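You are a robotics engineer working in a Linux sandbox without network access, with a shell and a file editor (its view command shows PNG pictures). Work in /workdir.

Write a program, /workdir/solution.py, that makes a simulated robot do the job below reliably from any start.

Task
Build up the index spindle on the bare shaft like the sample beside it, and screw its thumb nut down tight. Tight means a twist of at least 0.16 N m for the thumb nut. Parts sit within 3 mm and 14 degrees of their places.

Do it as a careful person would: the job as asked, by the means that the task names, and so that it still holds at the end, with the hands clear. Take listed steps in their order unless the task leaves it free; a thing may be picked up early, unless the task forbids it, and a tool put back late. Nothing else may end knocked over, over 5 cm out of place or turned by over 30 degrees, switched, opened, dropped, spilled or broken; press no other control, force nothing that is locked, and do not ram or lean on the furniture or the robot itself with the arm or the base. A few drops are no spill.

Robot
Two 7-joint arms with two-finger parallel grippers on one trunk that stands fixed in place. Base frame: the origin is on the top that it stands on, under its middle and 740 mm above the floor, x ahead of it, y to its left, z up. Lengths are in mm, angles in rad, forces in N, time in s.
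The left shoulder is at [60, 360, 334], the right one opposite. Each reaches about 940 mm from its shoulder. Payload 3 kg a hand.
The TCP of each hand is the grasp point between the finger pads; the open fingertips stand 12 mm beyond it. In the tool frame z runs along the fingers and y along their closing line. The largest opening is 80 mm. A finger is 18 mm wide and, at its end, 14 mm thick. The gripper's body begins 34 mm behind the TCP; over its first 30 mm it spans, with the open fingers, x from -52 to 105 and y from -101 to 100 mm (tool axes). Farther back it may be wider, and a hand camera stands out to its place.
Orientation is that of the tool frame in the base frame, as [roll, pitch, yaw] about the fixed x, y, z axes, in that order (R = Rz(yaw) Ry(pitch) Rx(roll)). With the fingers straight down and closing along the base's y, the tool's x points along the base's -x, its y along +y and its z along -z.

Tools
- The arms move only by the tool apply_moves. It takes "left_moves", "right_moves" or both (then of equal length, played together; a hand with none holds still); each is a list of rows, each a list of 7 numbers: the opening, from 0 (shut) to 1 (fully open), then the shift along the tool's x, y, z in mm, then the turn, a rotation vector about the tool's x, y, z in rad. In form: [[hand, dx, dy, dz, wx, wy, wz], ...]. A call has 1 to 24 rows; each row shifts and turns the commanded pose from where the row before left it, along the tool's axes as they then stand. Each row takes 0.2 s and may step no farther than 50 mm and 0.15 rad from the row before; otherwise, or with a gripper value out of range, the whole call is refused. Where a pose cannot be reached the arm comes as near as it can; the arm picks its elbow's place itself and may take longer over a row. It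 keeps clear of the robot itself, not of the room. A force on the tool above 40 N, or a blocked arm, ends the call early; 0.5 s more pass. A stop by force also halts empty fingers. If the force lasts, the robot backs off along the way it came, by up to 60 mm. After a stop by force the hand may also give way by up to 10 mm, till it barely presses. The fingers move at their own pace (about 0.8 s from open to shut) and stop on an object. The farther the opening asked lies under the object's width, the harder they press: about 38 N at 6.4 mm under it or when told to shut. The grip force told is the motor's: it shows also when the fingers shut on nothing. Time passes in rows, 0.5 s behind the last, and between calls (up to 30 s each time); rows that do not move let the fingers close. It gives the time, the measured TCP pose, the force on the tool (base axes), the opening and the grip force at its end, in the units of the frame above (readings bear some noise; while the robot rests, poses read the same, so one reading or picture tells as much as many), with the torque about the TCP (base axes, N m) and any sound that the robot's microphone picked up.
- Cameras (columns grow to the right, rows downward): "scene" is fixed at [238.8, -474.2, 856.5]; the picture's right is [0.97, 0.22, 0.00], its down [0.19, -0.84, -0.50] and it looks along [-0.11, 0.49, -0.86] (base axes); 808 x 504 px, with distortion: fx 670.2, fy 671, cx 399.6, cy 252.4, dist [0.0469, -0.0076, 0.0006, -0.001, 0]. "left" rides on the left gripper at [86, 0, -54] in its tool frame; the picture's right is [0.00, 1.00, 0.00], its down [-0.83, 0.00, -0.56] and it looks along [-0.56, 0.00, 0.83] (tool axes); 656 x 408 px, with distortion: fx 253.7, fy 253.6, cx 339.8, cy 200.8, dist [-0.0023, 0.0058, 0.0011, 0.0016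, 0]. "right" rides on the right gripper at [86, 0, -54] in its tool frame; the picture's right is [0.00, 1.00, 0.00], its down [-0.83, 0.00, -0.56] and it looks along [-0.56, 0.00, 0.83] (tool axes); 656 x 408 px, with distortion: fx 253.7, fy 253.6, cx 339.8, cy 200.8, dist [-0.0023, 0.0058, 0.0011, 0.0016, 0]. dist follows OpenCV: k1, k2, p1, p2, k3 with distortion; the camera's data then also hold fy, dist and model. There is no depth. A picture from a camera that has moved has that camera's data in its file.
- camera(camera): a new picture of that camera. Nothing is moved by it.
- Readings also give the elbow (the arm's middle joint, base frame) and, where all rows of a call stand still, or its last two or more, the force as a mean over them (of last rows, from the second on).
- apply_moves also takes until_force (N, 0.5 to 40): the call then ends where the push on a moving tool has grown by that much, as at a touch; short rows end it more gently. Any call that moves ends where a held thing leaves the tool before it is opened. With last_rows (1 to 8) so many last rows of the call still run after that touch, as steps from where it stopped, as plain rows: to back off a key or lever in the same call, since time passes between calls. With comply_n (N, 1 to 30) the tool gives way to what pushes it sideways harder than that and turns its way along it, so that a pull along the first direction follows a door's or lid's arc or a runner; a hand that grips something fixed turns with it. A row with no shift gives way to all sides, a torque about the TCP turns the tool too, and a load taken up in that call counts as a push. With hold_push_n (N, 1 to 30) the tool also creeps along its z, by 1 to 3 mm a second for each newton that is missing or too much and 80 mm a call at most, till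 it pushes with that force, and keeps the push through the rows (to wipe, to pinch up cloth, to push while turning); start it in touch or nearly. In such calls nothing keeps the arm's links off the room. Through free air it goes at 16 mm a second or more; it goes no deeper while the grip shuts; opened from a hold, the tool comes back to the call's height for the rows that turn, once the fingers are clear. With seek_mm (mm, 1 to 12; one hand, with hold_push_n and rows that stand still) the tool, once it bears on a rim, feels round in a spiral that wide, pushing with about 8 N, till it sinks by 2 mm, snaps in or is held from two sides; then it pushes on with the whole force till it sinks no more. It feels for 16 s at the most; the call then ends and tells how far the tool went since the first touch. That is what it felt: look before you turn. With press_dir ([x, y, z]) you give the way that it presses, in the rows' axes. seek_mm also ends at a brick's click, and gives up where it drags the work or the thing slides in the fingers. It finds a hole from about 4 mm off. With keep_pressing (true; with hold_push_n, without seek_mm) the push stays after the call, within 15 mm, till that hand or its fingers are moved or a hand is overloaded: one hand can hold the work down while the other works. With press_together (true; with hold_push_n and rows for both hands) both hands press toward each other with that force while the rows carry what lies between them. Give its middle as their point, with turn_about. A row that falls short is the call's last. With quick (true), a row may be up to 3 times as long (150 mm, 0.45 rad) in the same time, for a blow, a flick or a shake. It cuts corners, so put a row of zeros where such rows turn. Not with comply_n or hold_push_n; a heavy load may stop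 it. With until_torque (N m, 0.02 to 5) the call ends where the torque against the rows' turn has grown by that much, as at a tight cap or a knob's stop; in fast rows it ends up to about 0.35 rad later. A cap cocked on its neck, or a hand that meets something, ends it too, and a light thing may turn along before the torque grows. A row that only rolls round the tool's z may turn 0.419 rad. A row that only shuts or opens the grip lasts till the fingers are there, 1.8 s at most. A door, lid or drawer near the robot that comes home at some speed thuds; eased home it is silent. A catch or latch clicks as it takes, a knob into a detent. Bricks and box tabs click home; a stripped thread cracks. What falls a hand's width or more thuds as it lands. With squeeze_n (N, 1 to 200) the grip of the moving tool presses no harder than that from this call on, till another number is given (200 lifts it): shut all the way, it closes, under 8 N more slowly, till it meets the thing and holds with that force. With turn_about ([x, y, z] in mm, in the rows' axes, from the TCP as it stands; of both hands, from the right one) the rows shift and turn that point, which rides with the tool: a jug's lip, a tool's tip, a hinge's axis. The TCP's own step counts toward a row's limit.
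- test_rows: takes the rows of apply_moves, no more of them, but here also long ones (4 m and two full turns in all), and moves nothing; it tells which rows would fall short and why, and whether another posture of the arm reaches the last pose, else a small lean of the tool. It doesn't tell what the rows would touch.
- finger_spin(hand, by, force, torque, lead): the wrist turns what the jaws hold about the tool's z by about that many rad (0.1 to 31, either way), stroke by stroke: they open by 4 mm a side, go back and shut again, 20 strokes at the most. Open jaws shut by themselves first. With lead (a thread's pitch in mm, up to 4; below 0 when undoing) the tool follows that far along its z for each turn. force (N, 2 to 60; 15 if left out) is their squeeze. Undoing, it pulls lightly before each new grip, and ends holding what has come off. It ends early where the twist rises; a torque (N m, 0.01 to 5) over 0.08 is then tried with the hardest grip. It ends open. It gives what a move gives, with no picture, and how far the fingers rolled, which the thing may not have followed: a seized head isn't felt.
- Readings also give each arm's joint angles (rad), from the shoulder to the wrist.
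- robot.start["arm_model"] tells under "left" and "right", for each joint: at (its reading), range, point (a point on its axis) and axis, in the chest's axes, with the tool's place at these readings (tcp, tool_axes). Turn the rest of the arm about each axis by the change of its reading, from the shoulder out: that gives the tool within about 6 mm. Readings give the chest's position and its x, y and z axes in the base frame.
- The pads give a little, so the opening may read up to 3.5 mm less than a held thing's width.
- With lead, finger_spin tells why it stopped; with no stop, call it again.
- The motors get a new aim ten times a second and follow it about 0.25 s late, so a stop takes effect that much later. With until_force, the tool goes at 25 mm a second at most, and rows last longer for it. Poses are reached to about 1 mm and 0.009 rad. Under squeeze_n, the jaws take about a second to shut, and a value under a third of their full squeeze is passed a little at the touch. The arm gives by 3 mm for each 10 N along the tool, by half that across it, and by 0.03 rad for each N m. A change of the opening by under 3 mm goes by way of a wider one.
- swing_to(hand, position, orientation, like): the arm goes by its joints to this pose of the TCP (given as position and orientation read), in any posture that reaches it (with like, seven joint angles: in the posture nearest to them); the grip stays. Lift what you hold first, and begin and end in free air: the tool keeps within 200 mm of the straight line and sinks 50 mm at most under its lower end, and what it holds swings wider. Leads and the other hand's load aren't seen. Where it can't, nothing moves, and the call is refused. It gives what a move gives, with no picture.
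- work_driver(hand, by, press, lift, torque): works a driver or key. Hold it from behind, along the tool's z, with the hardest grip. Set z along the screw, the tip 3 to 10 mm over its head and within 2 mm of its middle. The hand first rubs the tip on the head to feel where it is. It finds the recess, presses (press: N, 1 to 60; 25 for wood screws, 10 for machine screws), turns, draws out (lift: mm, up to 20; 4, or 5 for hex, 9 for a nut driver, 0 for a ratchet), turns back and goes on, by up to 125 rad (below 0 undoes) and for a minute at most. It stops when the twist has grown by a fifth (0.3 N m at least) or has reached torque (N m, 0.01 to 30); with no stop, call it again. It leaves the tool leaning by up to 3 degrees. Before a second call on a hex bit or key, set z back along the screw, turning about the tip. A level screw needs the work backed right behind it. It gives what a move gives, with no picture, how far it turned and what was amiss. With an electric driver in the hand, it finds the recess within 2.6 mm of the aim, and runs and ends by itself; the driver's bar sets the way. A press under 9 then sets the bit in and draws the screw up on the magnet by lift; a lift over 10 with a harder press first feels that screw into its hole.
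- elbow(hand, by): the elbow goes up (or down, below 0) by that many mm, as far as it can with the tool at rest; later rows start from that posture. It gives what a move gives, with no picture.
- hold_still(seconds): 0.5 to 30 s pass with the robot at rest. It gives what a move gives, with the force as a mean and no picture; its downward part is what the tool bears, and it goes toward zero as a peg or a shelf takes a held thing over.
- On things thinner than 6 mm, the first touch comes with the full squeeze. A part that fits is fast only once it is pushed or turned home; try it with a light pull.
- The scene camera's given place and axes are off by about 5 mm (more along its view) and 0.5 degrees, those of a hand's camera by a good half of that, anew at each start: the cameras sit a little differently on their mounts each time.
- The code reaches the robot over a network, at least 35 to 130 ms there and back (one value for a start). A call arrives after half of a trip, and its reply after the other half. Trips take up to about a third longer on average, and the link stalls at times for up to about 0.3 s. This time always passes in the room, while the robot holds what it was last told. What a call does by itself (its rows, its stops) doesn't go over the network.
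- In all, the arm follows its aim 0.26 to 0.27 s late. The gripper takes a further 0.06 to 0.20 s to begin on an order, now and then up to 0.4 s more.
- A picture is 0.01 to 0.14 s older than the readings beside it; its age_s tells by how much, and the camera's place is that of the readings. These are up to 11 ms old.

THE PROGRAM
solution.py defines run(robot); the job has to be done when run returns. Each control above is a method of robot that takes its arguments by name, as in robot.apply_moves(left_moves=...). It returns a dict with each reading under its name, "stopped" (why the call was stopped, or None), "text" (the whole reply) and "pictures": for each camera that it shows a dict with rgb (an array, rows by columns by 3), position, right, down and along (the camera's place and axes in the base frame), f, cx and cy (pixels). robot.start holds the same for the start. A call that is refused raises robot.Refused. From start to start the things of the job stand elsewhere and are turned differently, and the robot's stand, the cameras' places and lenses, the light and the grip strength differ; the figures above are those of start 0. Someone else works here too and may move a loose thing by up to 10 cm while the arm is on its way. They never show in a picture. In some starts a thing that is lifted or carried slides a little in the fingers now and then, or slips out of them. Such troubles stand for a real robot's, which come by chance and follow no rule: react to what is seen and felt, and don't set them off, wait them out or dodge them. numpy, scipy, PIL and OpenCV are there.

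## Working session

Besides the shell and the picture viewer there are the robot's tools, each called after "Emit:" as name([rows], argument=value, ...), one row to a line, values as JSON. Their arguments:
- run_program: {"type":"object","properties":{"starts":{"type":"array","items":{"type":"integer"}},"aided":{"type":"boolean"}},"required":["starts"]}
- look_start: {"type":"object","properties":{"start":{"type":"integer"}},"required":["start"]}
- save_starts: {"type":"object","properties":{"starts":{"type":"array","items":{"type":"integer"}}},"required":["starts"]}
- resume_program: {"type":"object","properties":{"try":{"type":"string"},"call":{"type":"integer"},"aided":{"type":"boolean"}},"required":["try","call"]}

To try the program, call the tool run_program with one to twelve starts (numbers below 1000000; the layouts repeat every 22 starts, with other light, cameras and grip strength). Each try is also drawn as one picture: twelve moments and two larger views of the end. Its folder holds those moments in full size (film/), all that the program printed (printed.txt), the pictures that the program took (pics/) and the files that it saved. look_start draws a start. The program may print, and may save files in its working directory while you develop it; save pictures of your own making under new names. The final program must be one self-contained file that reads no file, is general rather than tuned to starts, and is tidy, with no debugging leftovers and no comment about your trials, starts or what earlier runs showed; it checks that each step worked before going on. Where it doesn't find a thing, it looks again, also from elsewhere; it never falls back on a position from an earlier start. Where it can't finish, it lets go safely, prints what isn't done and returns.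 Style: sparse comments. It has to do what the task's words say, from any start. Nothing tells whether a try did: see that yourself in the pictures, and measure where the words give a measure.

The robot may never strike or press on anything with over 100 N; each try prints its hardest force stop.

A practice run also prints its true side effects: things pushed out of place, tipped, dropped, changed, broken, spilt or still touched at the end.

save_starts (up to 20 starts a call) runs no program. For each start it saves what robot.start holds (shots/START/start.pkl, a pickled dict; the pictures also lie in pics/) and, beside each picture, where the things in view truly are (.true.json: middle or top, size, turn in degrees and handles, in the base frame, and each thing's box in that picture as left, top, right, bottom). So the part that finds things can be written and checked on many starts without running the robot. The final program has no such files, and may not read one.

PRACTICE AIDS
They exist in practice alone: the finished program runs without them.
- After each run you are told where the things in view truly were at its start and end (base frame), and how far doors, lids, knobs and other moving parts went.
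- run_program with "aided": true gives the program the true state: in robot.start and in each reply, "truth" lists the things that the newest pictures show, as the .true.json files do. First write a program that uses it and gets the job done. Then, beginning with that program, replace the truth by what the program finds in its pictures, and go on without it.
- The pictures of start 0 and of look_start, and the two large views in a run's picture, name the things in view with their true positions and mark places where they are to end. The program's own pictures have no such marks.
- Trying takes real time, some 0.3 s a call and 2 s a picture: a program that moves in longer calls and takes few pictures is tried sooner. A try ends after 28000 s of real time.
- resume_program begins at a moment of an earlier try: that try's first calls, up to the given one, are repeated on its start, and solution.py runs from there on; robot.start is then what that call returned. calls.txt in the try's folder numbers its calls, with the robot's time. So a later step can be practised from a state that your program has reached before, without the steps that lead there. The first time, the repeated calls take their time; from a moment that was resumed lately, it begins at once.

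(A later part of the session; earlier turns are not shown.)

```bash
cd /workdir/dev; cat s_kin.py
```

```text
"""Builds the index spindle like its sample and tightens the thumb nut."""
from dataclasses import dataclass
from functools import cached_property
from itertools import product

import cv2
import numpy as np
from scipy import ndimage
from scipy.optimize import least_squares
from scipy.spatial.transform import Rotation

# ---------------------------------------------------------------- arm model

HANDS = ("left", "right")
OTHER = {"left": "right", "right": "left"}
SIDE = {"left": 1.0, "right": -1.0}
SHOULDER = {h: np.array([60.0, 360.0 * SIDE[h], 334.0]) for h in HANDS}
SIGN = {"left": np.array([-1.0, 1, -1, 1, -1, 1, -1]), "right": np.ones(7)}
Q_LO = np.array([-2.862, -1.728, -2.862, 0.105, -2.862, -0.576, -3.648])
Q_HI = np.array([2.862, 1.728, 2.862, 3.037, 2.862, 3.124, 2.077])
LEVER = np.array([500.0, 550, 400, 500, 220, 240, 110])
UPPER = np.array([82.5, 0, 316])
FORE = np.array([-82.5, 0, 384])
WRIST_OFFSET, TOOL_LENGTH = 88.0, 207.0
CAMERA_AT = np.array([86.0, 0, -54])
UP = np.array([0.0, 0, 1])
PARK = np.array([-1.57, 0.1, 0, 1.75, 0, 1.6, 0])


def rot(axis, angle):
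    c, s = np.cos(angle), np.sin(angle)
    i, j = (axis + 1) % 3, (axis + 2) % 3
    R = np.zeros(np.shape(angle) + (3, 3))
    R[..., axis, axis] = 1
    R[..., i, i] = R[..., j, j] = c
    R[..., i, j], R[..., j, i] = -s, s
    return R


def wrap(angle):
    return (angle + np.pi) % (2 * np.pi) - np.pi


def rotvec(R):
    return Rotation.from_matrix(R).as_rotvec()


def turned(vector):
    return Rotation.from_rotvec(vector).as_matrix()


def compose(a, b):
    return a[0] + a[1] @ b[0], a[1] @ b[1]


def relative(a, b):
    """The pose b in the frame of the pose a."""
    return a[1].T @ (b[0] - a[0]), a[1].T @ b[1]


def tool_axes(yaw, pitch=0.0):
    """Fingers down, the camera looking toward `yaw`; a positive pitch raises the camera."""
    return rot(2, yaw) @ np.diag([-1.0, 1, -1]) @ rot(1, pitch)


def forward(hand, q):
    """Axes and origins of the links; the last of each is the tool's."""
    a = np.asarray(q, float) * SIGN[hand]
    R = [rot(2, a[..., 0])]
    for j in range(1, 7):
        R.append(R[-1] @ rot(1 if j % 2 else 2, a[..., j]))
    shoulder = np.broadcast_to(SHOULDER[hand], a.shape[:-1] + (3,))
    elbow = shoulder + R[2] @ UPPER
    wrist = elbow + R[3] @ FORE
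    flange = wrist - WRIST_OFFSET * R[5][..., 0]
    return R, [shoulder, shoulder, elbow, elbow, wrist, flange, flange + TOOL_LENGTH * R[6][..., 2]]


def tool_pose(hand, q):
    R, at = forward(hand, q)
    return at[6], R[6]


def limit_room(q):
    return np.minimum(q - Q_LO, Q_HI - q).min(-1)


def postures(hand, p, R, step=0.05):
    """All joint solutions for a tool pose, sampled along the last joint."""
    q7 = np.arange(Q_LO[6], Q_HI[6], step) * SIGN[hand][6]
    R6 = R @ rot(2, -q7)
    wrist = p - TOOL_LENGTH * R[:, 2] + WRIST_OFFSET * R6[:, :, 0]
    v = np.einsum("nji,nj->ni", R6, SHOULDER[hand] - wrist)
    a, b = np.linalg.norm(UPPER), np.linalg.norm(FORE)
    c = (a * a + b * b - (v * v).sum(1)) / (2 * a * b)
    q4 = np.pi + np.arcsin(UPPER[0] / a) - np.arcsin(FORE[0] / b) - np.arccos(np.clip(c, -1, 1))
    u = -FORE - rot(1, -q4) @ UPPER
    sine = -v[:, 1] / u[:, 0]
    real = (abs(c) < 1) & (abs(sine) < 1)
    first = np.arcsin(np.clip(sine, -1, 1))
    middle, found = (Q_LO + Q_HI) / 2, []
    for q5 in (first, np.pi - first):
        q6 = np.arctan2(u[:, 0] * np.cos(q5), u[:, 2]) - np.arctan2(v[:, 0], v[:, 2])
        R3 = R6 @ rot(1, -q6) @ rot(2, -q5) @ rot(1, -q4)
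        for s in (1, -1):
            q1 = np.arctan2(s * R3[:, 1, 2], s * R3[:, 0, 2])
            q2 = s * np.arccos(np.clip(R3[:, 2, 2], -1, 1))
            q3 = np.arctan2(s * R3[:, 2, 1], -s * R3[:, 2, 0])
            q = wrap(np.stack([q1, q2, q3, q4, q5, q6, q7], 1) * SIGN[hand] - middle) + middle
            found.append(q[real & (limit_room(q) > 0)])
    return np.concatenate(found)


def follow(hand, q, p, R, rounds=4):
    """The joints after a short tool move to (p, R) with the least joint motion."""
    q = np.array(q, float)
    for _ in range(rounds):
        axes, at = forward(hand, q)
        w = np.stack([axes[j][..., 1 if j % 2 else 2] * SIGN[hand][j] for j in range(7)], -2)
        pivots = np.stack([at[j] for j in (0, 0, 0, 2, 4, 4, 5)], -2)
        J = np.concatenate([np.cross(w, at[6][..., None, :] - pivots) / 300, w], -1)
        spin = 0.5 * np.cross(np.swapaxes(axes[6], -1, -2), np.swapaxes(R, -1, -2)).sum(-2)
        error = np.concatenate([(p - at[6]) / 300, spin], -1)
        gram = np.swapaxes(J, -1, -2) @ J + 1e-4 * np.eye(6)
        q = q + (J @ np.linalg.solve(gram, error[..., None]))[..., 0]
    return q


# ---------------------------------------------------------------- clearance and paths

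def ball_row(a, b, n, radius):
    return [[*c, radius] for c in np.linspace(a, b, n)]


LINK_BALLS = [np.array(b, float) for b in (
    [[0, -75, 0, 56], [0, -45, -70, 56], [0, 0, 0, 58]],
    [[0, 75, 0, 56], [0, 45, 70, 56]] + ball_row([0, 0, 120], [0, 0, 240], 3, 58),
    ball_row([0, -57, 0], [0, 57, 0], 3, 57) + [[-50, 35, -45, 57]],
    [[-50, -35, 45, 57]] + ball_row([-82.5, 0, 90], [-82.5, 0, 180], 3, 57),
    [[0, 40, -160, 45], [0, 72, -115, 35], [0, 85, -65, 34], [0, 78, 0, 53], [0, 15, 0, 52]],
    [[0, 0, -35, 50], [45, 0, -15, 50], [88, -8, 0, 50], [0, 0, 25, 48]],
    [[0, 0, -135, 46], [45, -45, -135, 26], [45, 45, -135, 26], [-36, 0, -62, 22], [92, 0, -64, 20], [0, 0, -8, 30]]
    + ball_row([0, -72, -65], [0, 72, -65], 5, 34))]
RADII = np.concatenate([b[:, 3] for b in LINK_BALLS])
LINK = np.concatenate([[j] * len(b) for j, b in enumerate(LINK_BALLS)])
HAND_BODY = np.array(
    [[0, 0, -150, 46], [45, -45, -135, 26], [45, 45, -135, 26], [0, 0, -100, 32], [92, 0, -64, 19]]
    + [[28 * np.cos(a), 28 * np.sin(a), -125, 17] for a in np.arange(8) * np.pi / 4]
    + ball_row([36, 0, -93], [70, 0, -77], 4, 8) + ball_row([0, 30, -84], [0, 72, -84], 3, 24)
    + [b for x in (-12, 12) for b in ball_row([x, -95, -40], [x, 95, -40], 17, 6)]
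    + [b for z in (-52, -69, -86) for b in ball_row([0, -84, z], [0, 84, z], 11, 18.5)]
    + [[-45, y, z, 9] for y in (-10, 10) for z in (-52, -64, -76)])
FINGER = np.array([[x, y, z, 6.5] for x in (-3.5, 3.5) for y, z in ((7, 6), (7, -3), (13, -14), (20, -26))])
POLE, PLATE = (0, 0, 19, 2000), ([-105, -26, 86], [73, 26, 110])
FEET = [(0, 0, 51, 47), (0, 0, 47, 66), (0, 0, 33, 90)] + [post for x, y, _ in SHOULDER.values() for post in (
    (x, y, 105, 151), (x, y, 66, 334), (x - 62, y, 0, 16, (93, 95)), (x - 60, y, 0, 75, (80, 80)))]


def hand_balls(opening):
    finger = FINGER + [0, opening / 2, 0, 0]
    return np.vstack([HAND_BODY, finger, finger * [1, -1, 1, 1]])


def arm_balls(hand, q):
    R, at = forward(hand, np.atleast_2d(q))
    return np.concatenate([at[j][:, None] + b[:, :3] @ R[j].transpose(0, 2, 1) for j, b in enumerate(LINK_BALLS)], 1)


def to_post(c, x, y, radius, top, half=(0, 0), yaw=0.0):
    """Distance to an upright cylinder, or to a slab with the given half sides and rounded by `radius`."""
    across = c[..., :2] - (x, y)
    if any(half):
        across = np.maximum(abs(across @ rot(2, yaw)[:2, :2]) - half, 0)
    side, above = np.hypot(across[..., 0], across[..., 1]) - radius, c[..., 2] - top
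    return np.hypot(np.maximum(side, 0), np.maximum(above, 0)) + np.minimum(np.maximum(side, above), 0)


def to_box(c, low, high):
    d = np.maximum(low - c, c - np.array(high))
    return np.linalg.norm(np.maximum(d, 0), axis=-1) + np.minimum(d.max(-1), 0)


def between_balls(a, ra, b, rb):
    square = (a * a).sum(-1)[..., None] + (b * b).sum(-1)[..., None, :] - 2 * a @ np.swapaxes(b, -1, -2)
    return (np.sqrt(np.maximum(square, 0)) - ra[:, None] - rb).min((-1, -2))


class Space:
    """What one arm has to keep clear of: the room, the robot and the things (see to_post)."""

    def __init__(self, hand, other_q, wall, things, opening):
        self.hand, self.wall, self.things, self.balls = hand, wall, things, hand_balls(opening)
        other = arm_balls(OTHER[hand], other_q)[0]
        near = abs(other[:, 1]) < 560
        self.other, self.other_radii = other[near], RADII[near]

    def cell(self, c):
        """Distance to the wall, the robot's post and the room's far sides."""
        return np.minimum.reduce([self.wall - c[..., 0], c[..., 0] + 400, 1000 - abs(c[..., 1]), to_post(c, *POLE),
                                  np.maximum(540 - abs(c[..., 1]), c[..., 2] - 330), to_box(c, *PLATE)])

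    def hand_room(self, p, R):
        c = p[..., None, :] + self.balls[:, :3] @ np.swapaxes(R, -1, -2)
        floor = c[..., 2] + 99 * (np.arange(len(self.balls)) >= len(HAND_BODY))
        d = np.minimum.reduce([self.cell(c), floor] + [to_post(c, *post) for post in FEET + self.things])
        return (d - self.balls[:, 3]).min(-1)

    def arm_room(self, q):
        """The least distance of the arm above the hand to anything, with some allowance."""
        c = arm_balls(self.hand, q)
        upper, near, far = (LINK >= 1) & (LINK <= 5), LINK <= 1, LINK >= 4
        above = c[..., 2] - np.where(far, 0, 100)
        low = far & (c[..., 2] - RADII < 150) & upper
        if low.any():
            above[low] = np.minimum.reduce([above[low]] + [to_post(c[low], *post) for post in FEET + self.things])
        columns = [to_post(c[:, far], x, y, 58, z) for x, y, z in SHOULDER.values()]
        return np.minimum.reduce([
            (np.minimum(self.cell(c[:, upper]), above[:, upper]) - RADII[upper]).min(1) - 8,
            (np.minimum(*columns) - RADII[far]).min(1) - 4,
            between_balls(c[:, far], RADII[far], c[:, near], RADII[near]),
            between_balls(c[:, LINK >= 2], RADII[LINK >= 2], self.other, self.other_radii) - 13])

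    def travel_room(self, q):
        """The least distance to anything, with the tool well above the bench and the joints off their limits."""
        p, R = tool_pose(self.hand, q)
        return np.minimum.reduce([self.hand_room(p, R), self.arm_room(q), p[:, 2] - 45, 400 * limit_room(q) + 10])


def joint_distance(a, b):
    return np.linalg.norm((a - b) * LEVER, axis=-1)


def plan_path(space, start, goal, rng, margin=22.0, effort=500):
    """Joint waypoints from start to goal (two growing trees, then shortcuts), or None."""
    ends = np.array([start, goal])
    at_ends = space.travel_room(ends) - 2

    def free_part(a, b):
        q = np.linspace(a, b, int(joint_distance(a, b) / 14) + 2)[1:]
        need = np.minimum(margin, (at_ends + 0.06 * joint_distance(q[:, None], ends)).min(1))
        bad = np.flatnonzero(space.travel_room(q) < need)
        return (b, True) if not len(bad) else (q[bad[0] - 3] if bad[0] >= 5 else None, False)

    def sample():
        if rng.random() < 0.5:
            p = rng.uniform([100, -300, 150], [380, 300, 520])
            q = postures(space.hand, p, tool_axes(rng.uniform(-np.pi, np.pi)), 0.15)
            if len(q):
                return q[np.argmin(joint_distance(q, ends[rng.integers(2)]) + rng.uniform(0, 900, len(q)))]
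        q = start + rng.random() * (goal - start) + rng.normal(size=7) * rng.uniform(0.1, 0.8)
        return np.clip(q, Q_LO + 0.05, Q_HI - 0.05)

    def grow(tree, target):
        nearest = min(tree, key=lambda branch: joint_distance(branch[-1], target))
        q, arrived = free_part(nearest[-1], target)
        if q is not None:
            tree.append(nearest + [q])
        return q, arrived

    if free_part(start, goal)[1]:
        return [start, goal]
    trees = [[start]], [[goal]]
    for n in range(effort):
        q, _ = grow(trees[n % 2], sample())
        if q is not None and grow(trees[1 - n % 2], q)[1]:
            path = trees[0][-1] + trees[1][-1][-2::-1]
            break
    else:
        return None
    for _ in range(40):
        if len(path) < 3:
            break
        i, j = sorted(rng.choice(len(path) - 1, 2, replace=False))
        a, b = (path[k] + rng.random() * (path[k + 1] - path[k]) for k in (i, j))
        if free_part(a, b)[1]:
            path = path[:i + 1] + [a, b] + path[j + 1:]
    short = [path.pop(0)]
    while path:
        k = next((k for k in range(len(path) - 1, 0, -1) if free_part(short[-1], path[k])[1]), 0)
        short.append(path[k])
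        path = path[k + 1:]
    return short
```

```bash
cd /workdir/dev; cat s_see.py
```

```text
# ---------------------------------------------------------------- pictures

FINGER_OUTLINE = ([(0, 12.5), (15, 12.5), (15, -6), (0, -6)], [(15, 12.5), (4, -6), (11, -27), (28, -27)],
                  [(0, -26), (28, -26), (28, -40), (0, -40)])
COLOURS = {"mat": (0, 0, 0), "grey": (0.26, 0.12, 0.04), "black": (0.24, 0.22, -0.1), "brown": (0.45, 0.03, -0.14),
           "red": (0.9, 0.11, -0.06), "yellow": (0.38, -0.45, 0), "blue": (-0.11, 0.5, -0.04)}


@dataclass
class Mount:
    """A camera's place and axes (right, down, along) on what carries it, with the correction found for them."""
    position: np.ndarray
    axes: np.ndarray
    error: np.ndarray

    @classmethod
    def given(cls, picture, tool):
        axes = Rotation.from_matrix(np.stack([picture[k] for k in ("right", "down", "along")], 1)).as_matrix()
        return cls(*relative(tool, (picture["position"], axes)), np.zeros(6))


class View:
    """A picture without distortion. For a hand's camera, `opening` tells where the fingers block the sight."""

    def __init__(self, picture, mount, tool, opening=None):
        self.mount, self.tool, self.edge_maps = mount, tool, {}
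        self.K = np.array([[picture["f"], 0, picture["cx"]], [0, picture["fy"], picture["cy"]], [0, 0, 1]], float)
        size = picture["rgb"].shape[1::-1]
        source = cv2.initUndistortRectifyMap(self.K, np.array(picture["dist"], float), None, self.K, size, cv2.CV_32FC2)[0]
        self.rgb = cv2.remap(picture["rgb"].astype(np.float32), source, None, cv2.INTER_CUBIC, borderMode=cv2.BORDER_REPLICATE)
        self.free = ((source > 1) & (source < np.subtract(size, 2))).all(2).astype(np.uint8)
        if opening is not None:
            pieces = [[(x, side * (opening / 2 + y), z) for x in (-10, 10) for y, z in outline]
                      for side in (-1, 1) for outline in FINGER_OUTLINE]
            for corners in pieces + [list(product((-18, 18), (-100, 100), (-33, -60)))]:
                self.cover(self.free, tool[0] + corners @ tool[1].T)
            self.free = cv2.erode(self.free, np.ones((5, 5)))

    def camera(self):
        given = compose(self.tool, (self.mount.position, self.mount.axes))
        return compose(given, (self.mount.error[:3], turned(self.mount.error[3:])))

    def pixels(self, points):
        p, R = self.camera()
        seen = (points - p) @ (self.K @ R.T).T
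        return seen[..., :2] / np.maximum(seen[..., 2:], 1)

    def at_level(self, pixels, z):
        """Where the lines of sight through the pixels come down to the height z."""
        p, R = self.camera()
        rays = np.concatenate([pixels, np.ones_like(pixels[..., :1])], -1) @ (R @ np.linalg.inv(self.K)).T
        return p + rays * ((z - p[2]) / np.minimum(rays[..., 2], -1e-3))[..., None]

    def cover(self, image, points):
        """Blacks out what the convex hull of the points hides."""
        corners = np.clip(self.pixels(points), -1e4, 1e4).round().astype(np.int32)
        cv2.fillConvexPoly(image, cv2.convexHull(corners), 0)

    @cached_property
    def colours(self):
        """For each pixel the number of its colour in COLOURS, judged against the green mat."""
        light = np.log(cv2.GaussianBlur(self.rgb, (0, 0), 0.8).clip(0) + 8)
        tone = np.dstack([light[..., 0] - light[..., 1], light[..., 2] - light[..., 1], 0.12 * light[..., 1]])
        green = (tone[..., 0] < -0.15) & (abs(tone[..., 1] + 0.13) < 0.15)
        tone -= np.median(tone[green], 0) if green.sum() > 500 else (-0.27, -0.13, 0.56)
        return np.argmin([((tone - colour) ** 2).sum(2) for colour in COLOURS.values()], 0)

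    def shows(self, colour):
        return (self.colours == list(COLOURS).index(colour)) * self.free

    def edge_match(self, pixels, normals, blur):
        """How clearly edges with these normals show at the pixels (about 1 if they do), and if the sight is free."""
        if blur not in self.edge_maps:
            grey = self.rgb.mean(2, keepdims=True)
            smooth = cv2.GaussianBlur(grey + 2 * (self.rgb - grey), (0, 0), 0.6)
            gx, gy = (cv2.Scharr(smooth, -1, dx, 1 - dx) for dx in (1, 0))
            power = (gx * gx + gy * gy).sum(2)
            level = cv2.GaussianBlur(power, (0, 0), 2.5) + 12 * np.median(power)
            field = np.dstack([(gx * gx - gy * gy).sum(2), 2 * (gx * gy).sum(2)]) * (self.free / level / 2)[..., None]
            field = cv2.GaussianBlur(field, (0, 0), blur) * np.hypot(1, blur) if blur else field
            self.edge_maps[blur] = np.dstack([field, self.free]).astype(np.float32)
        c, s, free = np.moveaxis(sample(self.edge_maps[blur], pixels), -1, 0)
        x, y = normals[..., 0], normals[..., 1]
        return np.clip((x * x - y * y) * c + 2 * x * y * s, -0.2, 1.5) * free, free


def sample(image, pixels):
    pixels = np.clip(pixels, -9, 9999).astype(np.float32)
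    return cv2.remap(image, pixels, None, cv2.INTER_LINEAR)


# ---------------------------------------------------------------- shapes

UPRIGHT = np.diag([3, 3, 0, 0, 0, 0.3])[[0, 1, 5]]
ANY_WAY = np.diag([3, 3, 1.5, 0.25, 0.25, 0.3])


def ring(radius, z, angles):
    return np.stack([radius * np.cos(angles), radius * np.sin(angles), z + 0 * angles], -1)


class Shape:
    """The edges of a part made of round solids (radius, bottom, top, half angle); the bore's flat faces along x."""

    def __init__(self, solids, bore, flat=None, slots=None):
        self.pieces, self.solids, self.keyed = [], solids, flat is not None
        self.height = max(solid[2] for solid in solids)
        for r, low, high, spread in solids:
            angles = np.pi + np.linspace(-spread, spread, int(spread * (6 + r / 5)) + 1)
            out = ring(1, 0, (angles[1:] + angles[:-1]) / 2)
            for z, face in ((high, UP), (low, -UP)):
                if not any(wider > r and a <= z <= b and whole == np.pi for wider, a, b, whole in solids):
                    self.add(ring(r, z, angles), face, out)
                for side in (-1, 1) if spread < np.pi else ():
                    angle = np.pi + side * spread
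                    self.add(ring(np.linspace(solids[0][0], r, 6), z, np.full(6, angle)), face, side * ring(1, 0, angle + np.pi / 2))
        for z, face in ((self.height, UP), (0, -UP)):
            corner = np.arccos((flat or bore) / bore)
            hole = ring(bore, z, np.linspace(corner, 2 * np.pi - corner, 17))
            self.add(np.vstack([hole, np.linspace(hole[-1], hole[0], 7)[1:]]) if flat else hole, face, face)
            for angle, side in product(np.arange(8) * np.pi / 4 if slots else (), (-1, 1)):
                self.add(np.array([[x, side * slots[2], min(z, solids[1][2])] for x in slots[:2]]) @ rot(2, angle).T, face, face)
        self.points, self.steps, self.first, self.second = map(np.concatenate, zip(*self.pieces))
        self.flanks = np.array([(r, low + t * (high - low), side, (high - low) / 4) for r, low, high, _ in solids
                                for t in (0.2, 0.4, 0.6, 0.8) for side in (-1, 1) if high - low > 3]).T
        self.steps = np.vstack([self.steps, np.outer(self.flanks[3], UP)])
        self.middle = (self.points.min(0) + self.points.max(0)) / 2
        self.cloud = np.vstack([ring(radius, z, np.pi + np.linspace(-spread, spread, int(spread * radius / 2) + 2))
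                                for r, low, high, spread in solids for radius in np.arange(r, 7, -4) for z in (low, high)])

    def add(self, line, first, second):
        """An edge between two faces with these normals."""
        steps = np.diff(line, axis=0)
        self.pieces.append((line[1:] - steps / 2, steps, first + 0 * steps, second + 0 * steps))

    def seen_from(self, eye):
        """For many eyes, the points of the edges and of the flanks' outlines, and which of them show."""
        r, z, side, _ = self.flanks
        away, way = np.hypot(eye[:, :1], eye[:, 1:2]), np.arctan2(eye[:, 1:2], eye[:, :1])
        flanks = ring(r, z, way + side * np.arccos(r / np.maximum(away, r)))
        points = np.hstack([np.broadcast_to(self.points, (len(eye), *self.points.shape)), flanks])
        first, second = (eye @ normal.T > (self.points * normal).sum(1) for normal in (self.first, self.second))
        shown = np.hstack([first | second, away > r])
        (px, py, pz), (x, y, z) = np.moveaxis(points, -1, 0), np.moveaxis(eye[:, None] - points, -1, 0)
        nearest = -(px * x + py * y) / (x * x + y * y + 1e-6)
        for r, low, high, spread in self.solids if len(self.solids) > 1 else ():
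            a, b = (low + 0.1 - pz) / (z + 1e-6), (high - 0.1 - pz) / (z + 1e-6)
            enter, leave = np.maximum(np.minimum(a, b), 0), np.maximum(a, b)
            t = np.clip(nearest, enter, leave)
            distance = np.hypot(px + t * x, py + t * y)
            shown &= (leave < 0) | (distance > r - 0.3) | (-px - t * x < np.cos(spread) * distance)
        return points, shown

    def outline(self, view, at, R):
        """For many poses, the edges' pixels, their normals in the picture and their lengths (mm) where they show."""
        eye, axes = view.camera()
        points, shown = self.seen_from(np.einsum("ni,nij->nj", eye - at, R))
        to_picture = (view.K @ axes.T @ R).transpose(0, 2, 1)
        seen = points @ to_picture + ((at - eye) @ axes @ view.K.T)[:, None]
        pixels, steps = seen[..., :2] / np.maximum(seen[..., 2:], 1), self.steps @ to_picture
        dx, dy = np.moveaxis(steps[..., :2] - pixels * steps[..., 2:], -1, 0) / view.K[0, 0]
        length = np.hypot(dx, dy) + 1e-6
        return pixels, np.stack([dy / length, -dx / length], -1), length * shown

    def evidence(self, views, at, R, blur=0):
        """For many poses, the length of the edges in sight and how much of it the pictures bear out."""
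        total = 0
        for view in views:
            pixels, normals, length = self.outline(view, at, R)
            match, free = view.edge_match(pixels, normals, blur)
            total += (np.array([free, match]) * length).sum(-1)
        return total

    def score(self, views, at, R, blur=0):
        length, found = self.evidence(views, at, R, blur)
        return found - 0.3 * length

    def clearness(self, views, pose):
        length, found = self.evidence(views, pose[0][None], pose[1][None])[:, 0]
        return found / (length + 20)

    def moved(self, pose, by):
        R = turned(by[..., 3:]) @ pose[1]
        return pose[0] + by[..., :3] + (pose[1] - R) @ self.middle, R

    def refine(self, views, pose, spread, reaches=(3, 2, 1.5, 1.2, 1, 1, 1, 1), start=None):
        """Draws the edges to those in the pictures. `spread` has a likely shift and turn for each freedom."""
        x, trials = np.zeros(len(spread)) if start is None else start, 0.01 * np.eye(len(spread) + 1, len(spread), -1)
        for reach in reaches:
            stiffness, pull, offsets = np.eye(len(x)), -x, reach * np.linspace(-2.5, 2.5, 21)
            for view in views:
                pixels, normals, length = self.outline(view, *self.moved(pose, (x + trials) @ spread))
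                slope = ((pixels[1:] - pixels[0]) * normals[0]).sum(-1) / 0.01
                match = view.edge_match(pixels[0] + offsets[:, None, None] * normals[0], normals[0], 0)[0]
                odds = np.maximum(match, 0) ** 3 * np.exp(-0.5 * (offsets[:, None] / reach) ** 2)
                sure = odds.max(0) / (odds.max(0) + 0.1)
                weighted = slope * length[0] * sure / reach ** 2
                stiffness += weighted @ slope.T
                pull += weighted @ (offsets @ odds / (odds.sum(0) + 1e-9))
            x = x + np.linalg.solve(stiffness, pull)
        return self.moved(pose, x @ spread)

    def best(self, views, at, R, spread, blur, count):
        """Refines the most promising of many poses and gives the best."""
        chunks = np.array_split(np.arange(len(at)), len(at) // 400 + 1)
        scores = np.concatenate([self.score(views, at[k], R[k], blur) for k in chunks])
        poses = []
        for _ in range(count):
            k = np.argmax(scores)
            poses.append(self.refine(views, (at[k], R[k]), spread, (1.5 * blur, blur, 0.7 * blur + 0.3, 1.2, 1, 1)))
            scores[(np.linalg.norm(at - at[k], axis=1) < 3) & ((R * R[k]).sum(1)[:, 0 if self.keyed else 2::2].min(1) > 0.97)] -= 1e3
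        best = poses[np.argmax(self.score(views, *map(np.array, zip(*poses))))]
        return self.refine(views, self.best_turn(views, self.refine(views, best, spread)), spread, (1,) * 8)

    def best_turn(self, views, pose):
        """The pose turned about the part's own axis so that the flat of the bore fits best."""
        R = pose[1] @ rot(2, np.radians(np.arange(0, 360 if self.keyed else 1, 1.5)))
        scores = self.score(views, np.tile(pose[0], (len(R), 1)), R)
        return pose[0], R[np.argmax(ndimage.gaussian_filter1d(scores, 2, mode="wrap"))]

    def search(self, views, spot, levels, rng, tipped):
        """The pose of a part that shows round the spot and rests on one of the levels, upright or in any way."""
        n = 5000 if tipped else 700
        tilt = np.where(rng.random(n) < 0.5, rng.choice([np.pi / 2, np.pi], n), np.arccos(rng.uniform(-1, 1, n))) * tipped
        R = rot(2, rng.uniform(0, 2 * np.pi, n)) @ rot(1, tilt) @ rot(2, rng.uniform(0, 2 * np.pi, n))
        height = rng.choice(levels, n) - (R[:, 2] @ (self.points - self.middle).T).min(1)
        eye = views[0].camera()[0]
        middle = eye + np.outer((height - eye[2]) / (spot[2] - eye[2]), spot - eye) + rng.normal(size=(n, 3)) * (3, 3, 0)
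        blur = np.clip(round(2 * views[0].K[0, 0] / np.linalg.norm(spot - eye)), 1, 4)
        return self.best(views, middle - R @ self.middle, R, ANY_WAY if tipped else UPRIGHT, blur, 30 if tipped else 8)


# ---------------------------------------------------------------- finding things

SCREWS = np.array([[28, 38, 23.8], [28, -38, 23.8], [-28, -38, 23.8], [-28, 38, 23.8]])


def grid(low, high, z, step):
    x, y = np.mgrid[low[0]:high[0] + step / 2:step, low[1]:high[1] + step / 2:step]
    return np.dstack([x, y, np.full_like(x, z)])


def bench_grid(z, step):
    return grid((-100.0, -520.0), (520.0, 520.0), z, step)


def placed(points, place):
    return points @ rot(2, place[2]).T + (*place[:2], 0)


def screw_likeness(view, points):
    """How much each point of a level grid looks like a bright screw head on a black plate."""
    step, pixels = points[1, 0, 0] - points[0, 0, 0], view.pixels(points)
    r = step * np.hypot(*np.mgrid[-int(6 / step):int(6 / step) + 1, -int(6 / step):int(6 / step) + 1])
    grey = np.pad(sample(view.rgb.mean(2), pixels), len(r) // 2, "edge")
    likeness = cv2.matchTemplate(grey, np.exp(-((r - 2) / 1.4) ** 2).astype(np.float32), cv2.TM_CCOEFF_NORMED)
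    black = cv2.blur(sample(view.shows("black").astype(np.float32), pixels), (int(16 / step) | 1,) * 2)
    return likeness * (black > 0.5) * (cv2.blur(sample(view.shows("grey").astype(np.float32), pixels), r.shape) > 0.03)


def find_plates(views):
    """The places (x, y, turn) of the black base plates, known by their screws."""
    points = bench_grid(SCREWS[0, 2], 1.0)
    seen = np.max([screw_likeness(view, points) for view in views], 0)
    seen = cv2.GaussianBlur(cv2.dilate((seen > 0.7).astype(np.float32), np.ones((5, 5))), (0, 0), 2)
    turns = np.pi + np.radians(np.arange(-90, 90, 2))
    votes = np.array([sum(np.roll(seen, -corner.round().astype(int)[:2], (0, 1)) for corner in placed(SCREWS, (0, 0, turn)))[::2, ::2]
                      for turn in turns])
    plates = []
    while votes.max() > 2.1:
        k, i, j = np.unravel_index(votes.argmax(), votes.shape)
        plates.append(np.array([*points[2 * i, 2 * j, :2], turns[k]]))
        votes[:, np.linalg.norm(points[::2, ::2, :2] - plates[-1][:2], axis=2) < 80] = 0
    return plates


def screw_pixels(view, plate, reach):
    """The numbers and the pixels of those screws of a plate that show within `reach` mm of where they are expected."""
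    found = []
    for n, screw in enumerate(placed(SCREWS, plate)):
        points = grid(screw - reach - 8, screw + reach + 8, screw[2], 0.4)
        likeness, points = screw_likeness(view, points)[20:-20, 20:-20], points[20:-20, 20:-20]
        peak = np.linalg.norm(points - points.reshape(-1, 3)[likeness.argmax()], axis=2) < 2
        if likeness.max() > 0.75:
            weight = peak * np.maximum(likeness - 0.9 * likeness.max(), 0)
            found.append((n, view.pixels((points * weight[..., None]).sum((0, 1)) / weight.sum())))
    return found


def adjust(views, plate, reach, mount=None):
    """The plate's place by its screws in the views; with a mount, that is corrected too. None if too few show."""
    sightings = [(view, n, pixel) for view in views for n, pixel in screw_pixels(view, plate, reach)]
    if len(sightings) < (10 if mount else 2):
        return None
    likely = np.array([3, 3, 0.05, 2, 2, 4, 0.005, 0.005, 0.005])[:9 if mount else 3]

    def misses(x):
        if mount:
            mount.error = x[3:] * likely[3:]
        screws = placed(SCREWS, plate + x[:3] * likely[:3])
        return np.concatenate([view.pixels(screws[n]) - pixel for view, n, pixel in sightings] + [0.15 * x])

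    x = least_squares(misses, np.zeros(len(likely)), loss="soft_l1", f_scale=0.3).x
    return plate + x[:3] * likely[:3] if np.median(abs(misses(x))) < 0.6 else None


def find_wall(views):
    """How far ahead the mat ends, if that is seen."""
    points = bench_grid(0.0, 2.0)
    mat, wall = (sum(sample(view.shows(colour), view.pixels(points)).sum(1) for view in views) for colour in ("mat", "grey"))
    ends = np.flatnonzero((mat[:-4] > 60) & (mat[4:] < 0.1 * mat[:-4]) & (wall[4:] > 60))
    return points[ends[-1], 0, 0] if len(ends) else None


def spots_of(view, mask, radius):
    """The middles of the patches of about this radius (mm) in the mask, as points a little above the bench."""
    points = bench_grid(9.0, 2.0)
    flat = sample(mask.astype(np.float32), view.pixels(points))
    patch = cv2.GaussianBlur(flat, (0, 0), 0.3 * radius) - cv2.GaussianBlur(flat, (0, 0), 0.7 * radius)
    peaks = (patch == ndimage.maximum_filter(patch, int(radius))) & (patch > 0.15)
    return points[peaks][np.argsort(-patch[peaks])[:4]]
```

```bash
cd /workdir/dev; cat s_plan.py
```

```text
def trace(poses, step=20.0, turn=0.12):
    """Evenly spaced poses along the straight legs between the given ones."""
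    out = [poses[0]]
    for (a, A), (b, B) in zip(poses, poses[1:]):
        w = rotvec(A.T @ B)
        n = int(max(np.linalg.norm(b - a) / step, np.linalg.norm(w) / turn)) + 1
        out += [(a + (b - a) * t, A @ turned(w * t)) for t in np.arange(1, n + 1) / n]
    return out


def plain_postures(hand, p, R):
    """Solutions with neither the upper arm nor the wrist twisted round, thinned out."""
    q = postures(hand, p, R, 0.017)
    q = q[(abs(q[:, 2]) < 2.4) & (abs(q[:, 4]) < 2.1) & (q[:, 0] > -1.0) & (limit_room(q) > 0.04)]
    return q[np.unique(np.round(q[:, [0, 2, 4]] / 0.2), axis=0, return_index=True)[1]]


def twist(q):
    return np.maximum(abs(q[:, 2]) - 1.2, 0) + np.maximum(abs(q[:, 4]) - 1.0, 0)


def is_parked(q):
    return joint_distance(q, PARK) < 200


AMPLE = 20.0


def rate(space, poses, q=None, merit=AMPLE, least=1.0):
    """Follows the poses from the postures q (by default from all). Gives the first and last joints and
    the merit, about the least room in mm, which is -inf for the postures that don't come up to `least`."""
    poses = trace(poses)
    hand_room = space.hand_room(*map(np.array, zip(*poses))).min()
    if q is None:
        q = plain_postures(space.hand, *poses[0]) if 2 * hand_room >= least else np.empty((0, 7))
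    first, q = q, q.copy()
    merit = np.minimum(merit, np.full(len(q), 2 * hand_room))
    for pose in poses:
        merit[merit < least] = -np.inf
        alive = np.isfinite(merit)
        if not alive.any():
            break
        j = q[alive] = follow(space.hand, q[alive], *pose, 2)
        merit[alive] = np.minimum.reduce([merit[alive], space.arm_room(j), 140 * limit_room(j) - 3, 22 - 6 * twist(j)])
    return first, q, np.where(merit < least, -np.inf, merit)


# ---------------------------------------------------------------- the things

TIP, SHOULDER_TOP, COLLAR_TOP = 112.0, 97.0, 36.0
BASE_HALF, BASE_TOP = (40.0, 50.0), 20.0
HOVER, CARRY = 50.0, TIP + 14
PALM_LIMIT = TIP - 29
PITCH = 1.25


@dataclass(eq=False)
class Part:
    name: str
    colour: str
    shape: Shape
    tips: float  # how far the fingertips stay above the underside
    reversible: bool = False
    seat: float = 0.0
    pose: tuple = None  # at the middle of the underside; None while it isn't known where the part is
    fitted: bool = False
    set_downs: int = 0
    failed: tuple = ()  # the hands and tool axes that didn't get to it where it lies

    @property
    def centre(self):
        return self.pose[0] + self.pose[1][:, 2] * self.shape.height / 2

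    @property
    def upright(self):
        return self.pose[1][2, 2] > 0.99

    @property
    def flat(self):
        return np.arctan2(self.pose[1][1, 0], self.pose[1][0, 0])

    def cloud(self, pose=None):
        at, R = pose or self.pose
        return at + self.shape.cloud @ R.T

    def posts(self):
        x, y, z = self.pose[0]
        if self.upright:
            return [(x, y, radius, z + top + 1) for radius, _, top, _ in self.shape.solids]
        cloud = self.cloud()
        middle = (cloud.min(0) + cloud.max(0))[:2] / 2
        return [(*middle, np.linalg.norm(cloud[:, :2] - middle, axis=1).max(), cloud[:, 2].max())]


def spindle_parts():
    """The parts in the order of the sample, from the bottom up."""
    whole = np.pi
    parts = [Part("pulley", "grey", Shape([(19.2, 0, 20, whole)], 6.2, 4.8), 7.0, reversible=True),
             Part("disc", "grey", Shape([(12, 0, 13.8, whole), (27.5, 0, 1.6, whole)], 6.2, 4.8, (19.5, 25, 1.15)), 4.5),
             Part("spacer", "blue", Shape([(11.1, 0, 14, whole)], 6.25), 3.0, reversible=True),
             Part("flag", "red", Shape([(12, 0, 13.8, whole), (27.8, 0, 1.5, whole / 3)], 6.2, 4.8), 4.5),
             Part("thumb nut", "yellow", Shape([(13.95, 4, 14, whole), (8, 0, 4, whole)], 4.35), 3.0)]
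    for n, part in enumerate(parts):
        part.seat = COLLAR_TOP + sum(round(below.shape.height) for below in parts[:n])
    return parts


def backed(pose, by=HOVER):
    return pose[0] - by * pose[1][:, 2], pose[1]


def at_height(pose, z):
    return np.array([*pose[0][:2], z]), pose[1]


def yaw_of(R):
    return np.arctan2(-R[0, 1], R[1, 1])


@dataclass(eq=False)
class Grasp:
    axes: np.ndarray
    offset: np.ndarray  # of the TCP from the part's centre
    width: float
    slant: float = 1.0  # the way in: 0 from straight above, 1 along the fingers

    @classmethod
    def upright(cls, part, R, shift=0.0, rise=0.0, slant=1.0):
        offset = shift * R[:, 0] - 6 * R[:, 2]
        offset[2] = part.tips + rise - part.shape.height / 2 - 12 * R[2, 2] + 9 * abs(R[2, 0])
        return cls(R, offset, 2 * part.shape.solids[0][0], slant)

    @property
    def opening(self):
        return self.width + 16

    def way_out(self, part):
        """The poses at the part, hovering over it and at carrying height."""
        p, R = part.centre + self.offset, self.axes
        out = -R[:, 2] * [self.slant, self.slant, 1]
        hover = p + HOVER * out / np.linalg.norm(out), R
        hang = p[2] - part.pose[0][2] if part.upright else 40
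        return [(p, R), hover, at_height(hover, max(CARRY + hang, hover[0][2]))]

    def held(self, part):
        return relative((part.centre + self.offset, self.axes), part.pose)


def righting(part, held):
    """The tool's pitch that sets a held part down best, and how far the part is then left leaning."""
    axis = held[1][:, 2]
    wanted = (np.arctan2(axis[0], -axis[2]) + 1.15) % (np.pi if part.reversible else 2 * np.pi) - 1.15
    pitch = np.clip(wanted, -0.55, np.clip(wanted - 0.5, 0.8, 1.5))
    return pitch, abs(wanted - pitch)


def rest_height(part, held, R):
    """The TCP's height at which a held part touches the bench, and the least that the hand needs."""
    return -(part.cloud(held) @ R[2]).min(), 3 + (HAND_BODY[:, 3] - HAND_BODY[:, :3] @ R[2]).max()


@dataclass
class Plan:
    merit: float
    hand: str
    grasp: Grasp
    direct: bool  # to the shaft, or else to a spot on the bench where it can be taken anew
    joints: np.ndarray  # at the hover pose
    over: tuple
    down: tuple


class Bench:
    """What is known of the work place, and the ways that follow from it."""

    def __init__(self, wall):
        self.parts, self.wall = spindle_parts(), wall
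        self.rng = np.random.default_rng(0)
        self.spindle = self.sample = None  # x, y and the way that the shaft's flat faces

    def things(self, without=None, shaft=True):
        if self.spindle is None:
            return [(200, 0, 0, TIP + 10, (250, 450))]
        (x, y, yaw), (u, v, way) = self.spindle, self.sample
        things = [(x, y, 0, BASE_TOP + 1, BASE_HALF, yaw), (x, y, 18, COLLAR_TOP), (u, v, 3, BASE_TOP + 5, BASE_HALF, way),
                  (u, v, 30, 61), (u - 12 * np.cos(way), v - 12 * np.sin(way), 27, 89), (u, v, 17, TIP + 2)]
        things += [(*screw[:2], 3.5, screw[2]) for screw in placed(SCREWS, self.spindle)] + [(x, y, 6, TIP)] * shaft
        return things + [post for part in self.parts if part.pose and part is not without for post in part.posts()]

    def space(self, hand, opening, without=None, shaft=True):
        return Space(hand, PARK, self.wall, self.things(without, shaft), opening)

    def on_shaft(self, part):
        return np.linalg.norm(part.pose[0][:2] - self.spindle[:2]) < 10

    def free_spot(self, part):
        """A clear place in the open part of the bench, between the spindle and the wall."""
        middle = np.array([(self.spindle[0] + self.wall) / 2 - 20, 0, 0])
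        spots = middle + np.mgrid[-60:41:20, -200:201:20, :1].reshape(3, -1).T
        clear = np.minimum.reduce([to_post(spots, *thing) for thing in self.things(part)])
        cost = np.linalg.norm(spots - middle, axis=1) + 8 * np.maximum((70 if part.upright else 100) - clear, 0)
        cost += 8 * np.maximum(125 - np.linalg.norm(spots[:, :2] - self.spindle[:2], axis=1), 0)
        return spots[np.argmin(cost)]

    def onto_shaft(self, part, held, flat):
        """The tool's poses over the shaft and at its lowest, for the held part upright and facing `flat`."""
        R = rot(2, flat) @ held[1].T
        pose = (*self.spindle[:2], 0) - R @ held[0], R
        return at_height(pose, pose[0][2] + CARRY), at_height(pose, max(pose[0][2] + part.seat, PALM_LIMIT))

    def endings(self, part, grasp, direct):
        """The ways (over, down) in which a part taken with this grasp may be brought to its goal."""
        held, yaw = grasp.held(part), yaw_of(grasp.axes)
        needed = [self.spindle[2] - part.flat] if part.shape.keyed and part.upright else []
        if direct:
            return [self.onto_shaft(part, held, part.flat + turn) for turn in needed or (0.0, 1.4, -1.4)]
        pitch, left = righting(part, held)
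        pitch, spot, ways = pitch if left < 1.25 else np.arcsin(grasp.axes[2, 0]), self.free_spot(part), []
        for turn in needed + [0.0, 1.4, -1.4] + ([] if part.upright else [0.7, -0.7, 2.1, -2.1, 2.8, -2.8]):
            R = tool_axes(yaw + turn, pitch)
            ways.append([(spot + z * UP, R) for z in (grasp.way_out(part)[2][0][2], max(rest_height(part, held, R)))])
        return ways

    def ways(self, part, hand, grasp, direct, least, q=None):
        """The plans for taking the part with this grasp."""
        space = self.space(hand, grasp.opening, part, shaft=not self.on_shaft(part))
        at, hover, up = grasp.way_out(part)
        first, last, merit = rate(space, [hover, at, hover, up], q, least=least)
        if not np.isfinite(merit).any():
            return
        ending = self.space(hand, grasp.opening, part, shaft=not direct)
        for over, down in self.endings(part, grasp, direct):
            _, joints, total = rate(space, [up, over], last, merit, least)
            total = rate(ending, [over, down, backed(down)], joints, total, least)[2]
            for k in np.flatnonzero(np.isfinite(total)):
                yield Plan(total[k], hand, grasp, direct, first[k], over, down)
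            least = max(least, total.max() + 1.5)
            if least > merit.max():
                return

    def usual_grasps(self, part, joints):
        """(cost, hand, grasp, direct) for an upright part."""
        options, on_shaft = [], self.on_shaft(part)
        pitches = (0.0,) if on_shaft else (0.0, 0.25, -0.25, 0.5, -0.45)
        for hand, pitch, yaw in product(HANDS, pitches, np.radians(np.arange(0, 360, 10))):
            grasp = Grasp.upright(part, tool_axes(yaw, pitch))
            cost = 20 * abs(pitch) + 3 * is_parked(joints[hand]) - 0.2 * np.trace(tool_pose(hand, joints[hand])[1].T @ grasp.axes)
            options.append((cost + 10 + 8 * part.set_downs, hand, grasp, False))
            if 0 <= pitch < 0.3:
                options.append((cost, hand, grasp, True))
        return options

    def roomy(self, part, grasps, costs):
        """The options for those of many grasps that cost little and leave the hand room."""
        space, room = self.space("right", max(grasp.opening for grasp in grasps), part), np.full(len(grasps), np.inf)
        for leg in (0, 1):
            hopeful = np.flatnonzero(room > 0.5)
            for chunk in np.array_split(hopeful, len(hopeful) // 500 + 1) if len(hopeful) else ():
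                poses = zip(*(grasps[k].way_out(part)[leg] for k in chunk))
                room[chunk] = np.minimum(room[chunk], space.hand_room(*map(np.array, poses)))
        order = costs - 2 * np.minimum(room, 4) + self.rng.random(len(room)) + 1e3 * (room <= 0.5)
        return [(order[k], hand, grasps[k], False) for k in np.argsort(order)[:200] if room[k] > 0.5 for hand in HANDS]

    def tight_grasps(self, part):
        """Options for an upright part in a narrow place."""
        draws = self.rng.uniform([-np.pi, -0.6, -4, 0, 0], [np.pi, 0.85, 4, 2.5, 2], (6000, 5))
        return self.roomy(part, [Grasp.upright(part, tool_axes(*draw[:2]), *draw[2:]) for draw in draws], 0)

    def tipped_grasps(self, part, rights):
        """Options for a part that isn't upright: those from which it can be righted, or those that only move it."""
        (at, P), grasps, costs = part.pose, [], []
        solids = [solid for solid in part.shape.solids if solid[3] == np.pi and solid[0] > 10]
        for spin, pitch, across, deep, share in self.rng.uniform([-np.pi, -0.6, -5, 0, 0.3], [np.pi, 0.8, 5, 9, 0.7], (9000, 5)):
            closing, (radius, low, high, _) = P @ ring(1, 0, spin), solids[self.rng.integers(len(solids))]
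            if abs(closing[2]) > 0.12 or len(grasps) > 2500:
                continue
            R = tool_axes(np.arctan2(-closing[0], closing[1]), pitch)
            R = turned(np.cross(R[:, 1], closing)) @ R
            p = at + P[:, 2] * (low + share * (high - low)) - R @ (across, 0, deep)
            grasp = Grasp(R, p - part.centre, 2 * radius)
            x, y, z = part.cloud(grasp.held(part)).T
            in_the_way = (z < -28) | (abs(y) > radius + 0.5) & (abs(x) < 10.5) & (z < 13.5)
            fingertips = p[2] + 12 * R[2, 2] - 9 * abs(R[2, 0]) - (radius + 22) * abs(R[2, 1])
            tool_pitch, left = righting(part, grasp.held(part))
            if fingertips > 2 and not in_the_way.any() and (left < 1.25) == rights:
                touch, needed = rest_height(part, grasp.held(part), tool_axes(0, tool_pitch))
                grasps.append(grasp)
                costs.append(0.3 * abs(across) + 0.3 * abs(deep - 4) + 20 * abs(closing[2]) + 3 * abs(pitch)
                             + rights * (30 * max(left - 0.6, 0) + 3 * left + 0.1 * max(needed - touch, 0)))
        return self.roomy(part, grasps, np.array(costs)) if grasps else []

    def choose(self, part, joints, options, enough):
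        """The plan with the best merit for its cost; the search ends once no more than `enough` can be won."""
        best, best_score = None, -np.inf
        for cost, hand, grasp, direct in sorted(options, key=lambda option: option[0]):
            least = max(1.0, best_score + cost + 1.5)
            if least > enough:
                break
            if not any(hand == h and np.trace(R.T @ grasp.axes) > 2.95 for h, R in part.failed):
                for plan in self.ways(part, hand, grasp, direct, least):
                    score = plan.merit - cost - 0.0005 * joint_distance(plan.joints, joints[hand])
                    if score > best_score:
                        best, best_score = plan, score
        return best

    def plan(self, part, joints):
        """A good way to take the part, near the arms' present joints if possible, or None."""
        if not part.upright:
            return (self.choose(part, joints, self.tipped_grasps(part, True), 6)
                    or self.choose(part, joints, self.tipped_grasps(part, False), 6))
        plans = [self.choose(part, joints, self.usual_grasps(part, joints), AMPLE)]
        if not (plans[0] and plans[0].merit > 6 or self.on_shaft(part)):
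            plans.append(self.choose(part, joints, self.tight_grasps(part), 9))
        return max(filter(None, plans), key=lambda plan: plan.merit, default=None)
```

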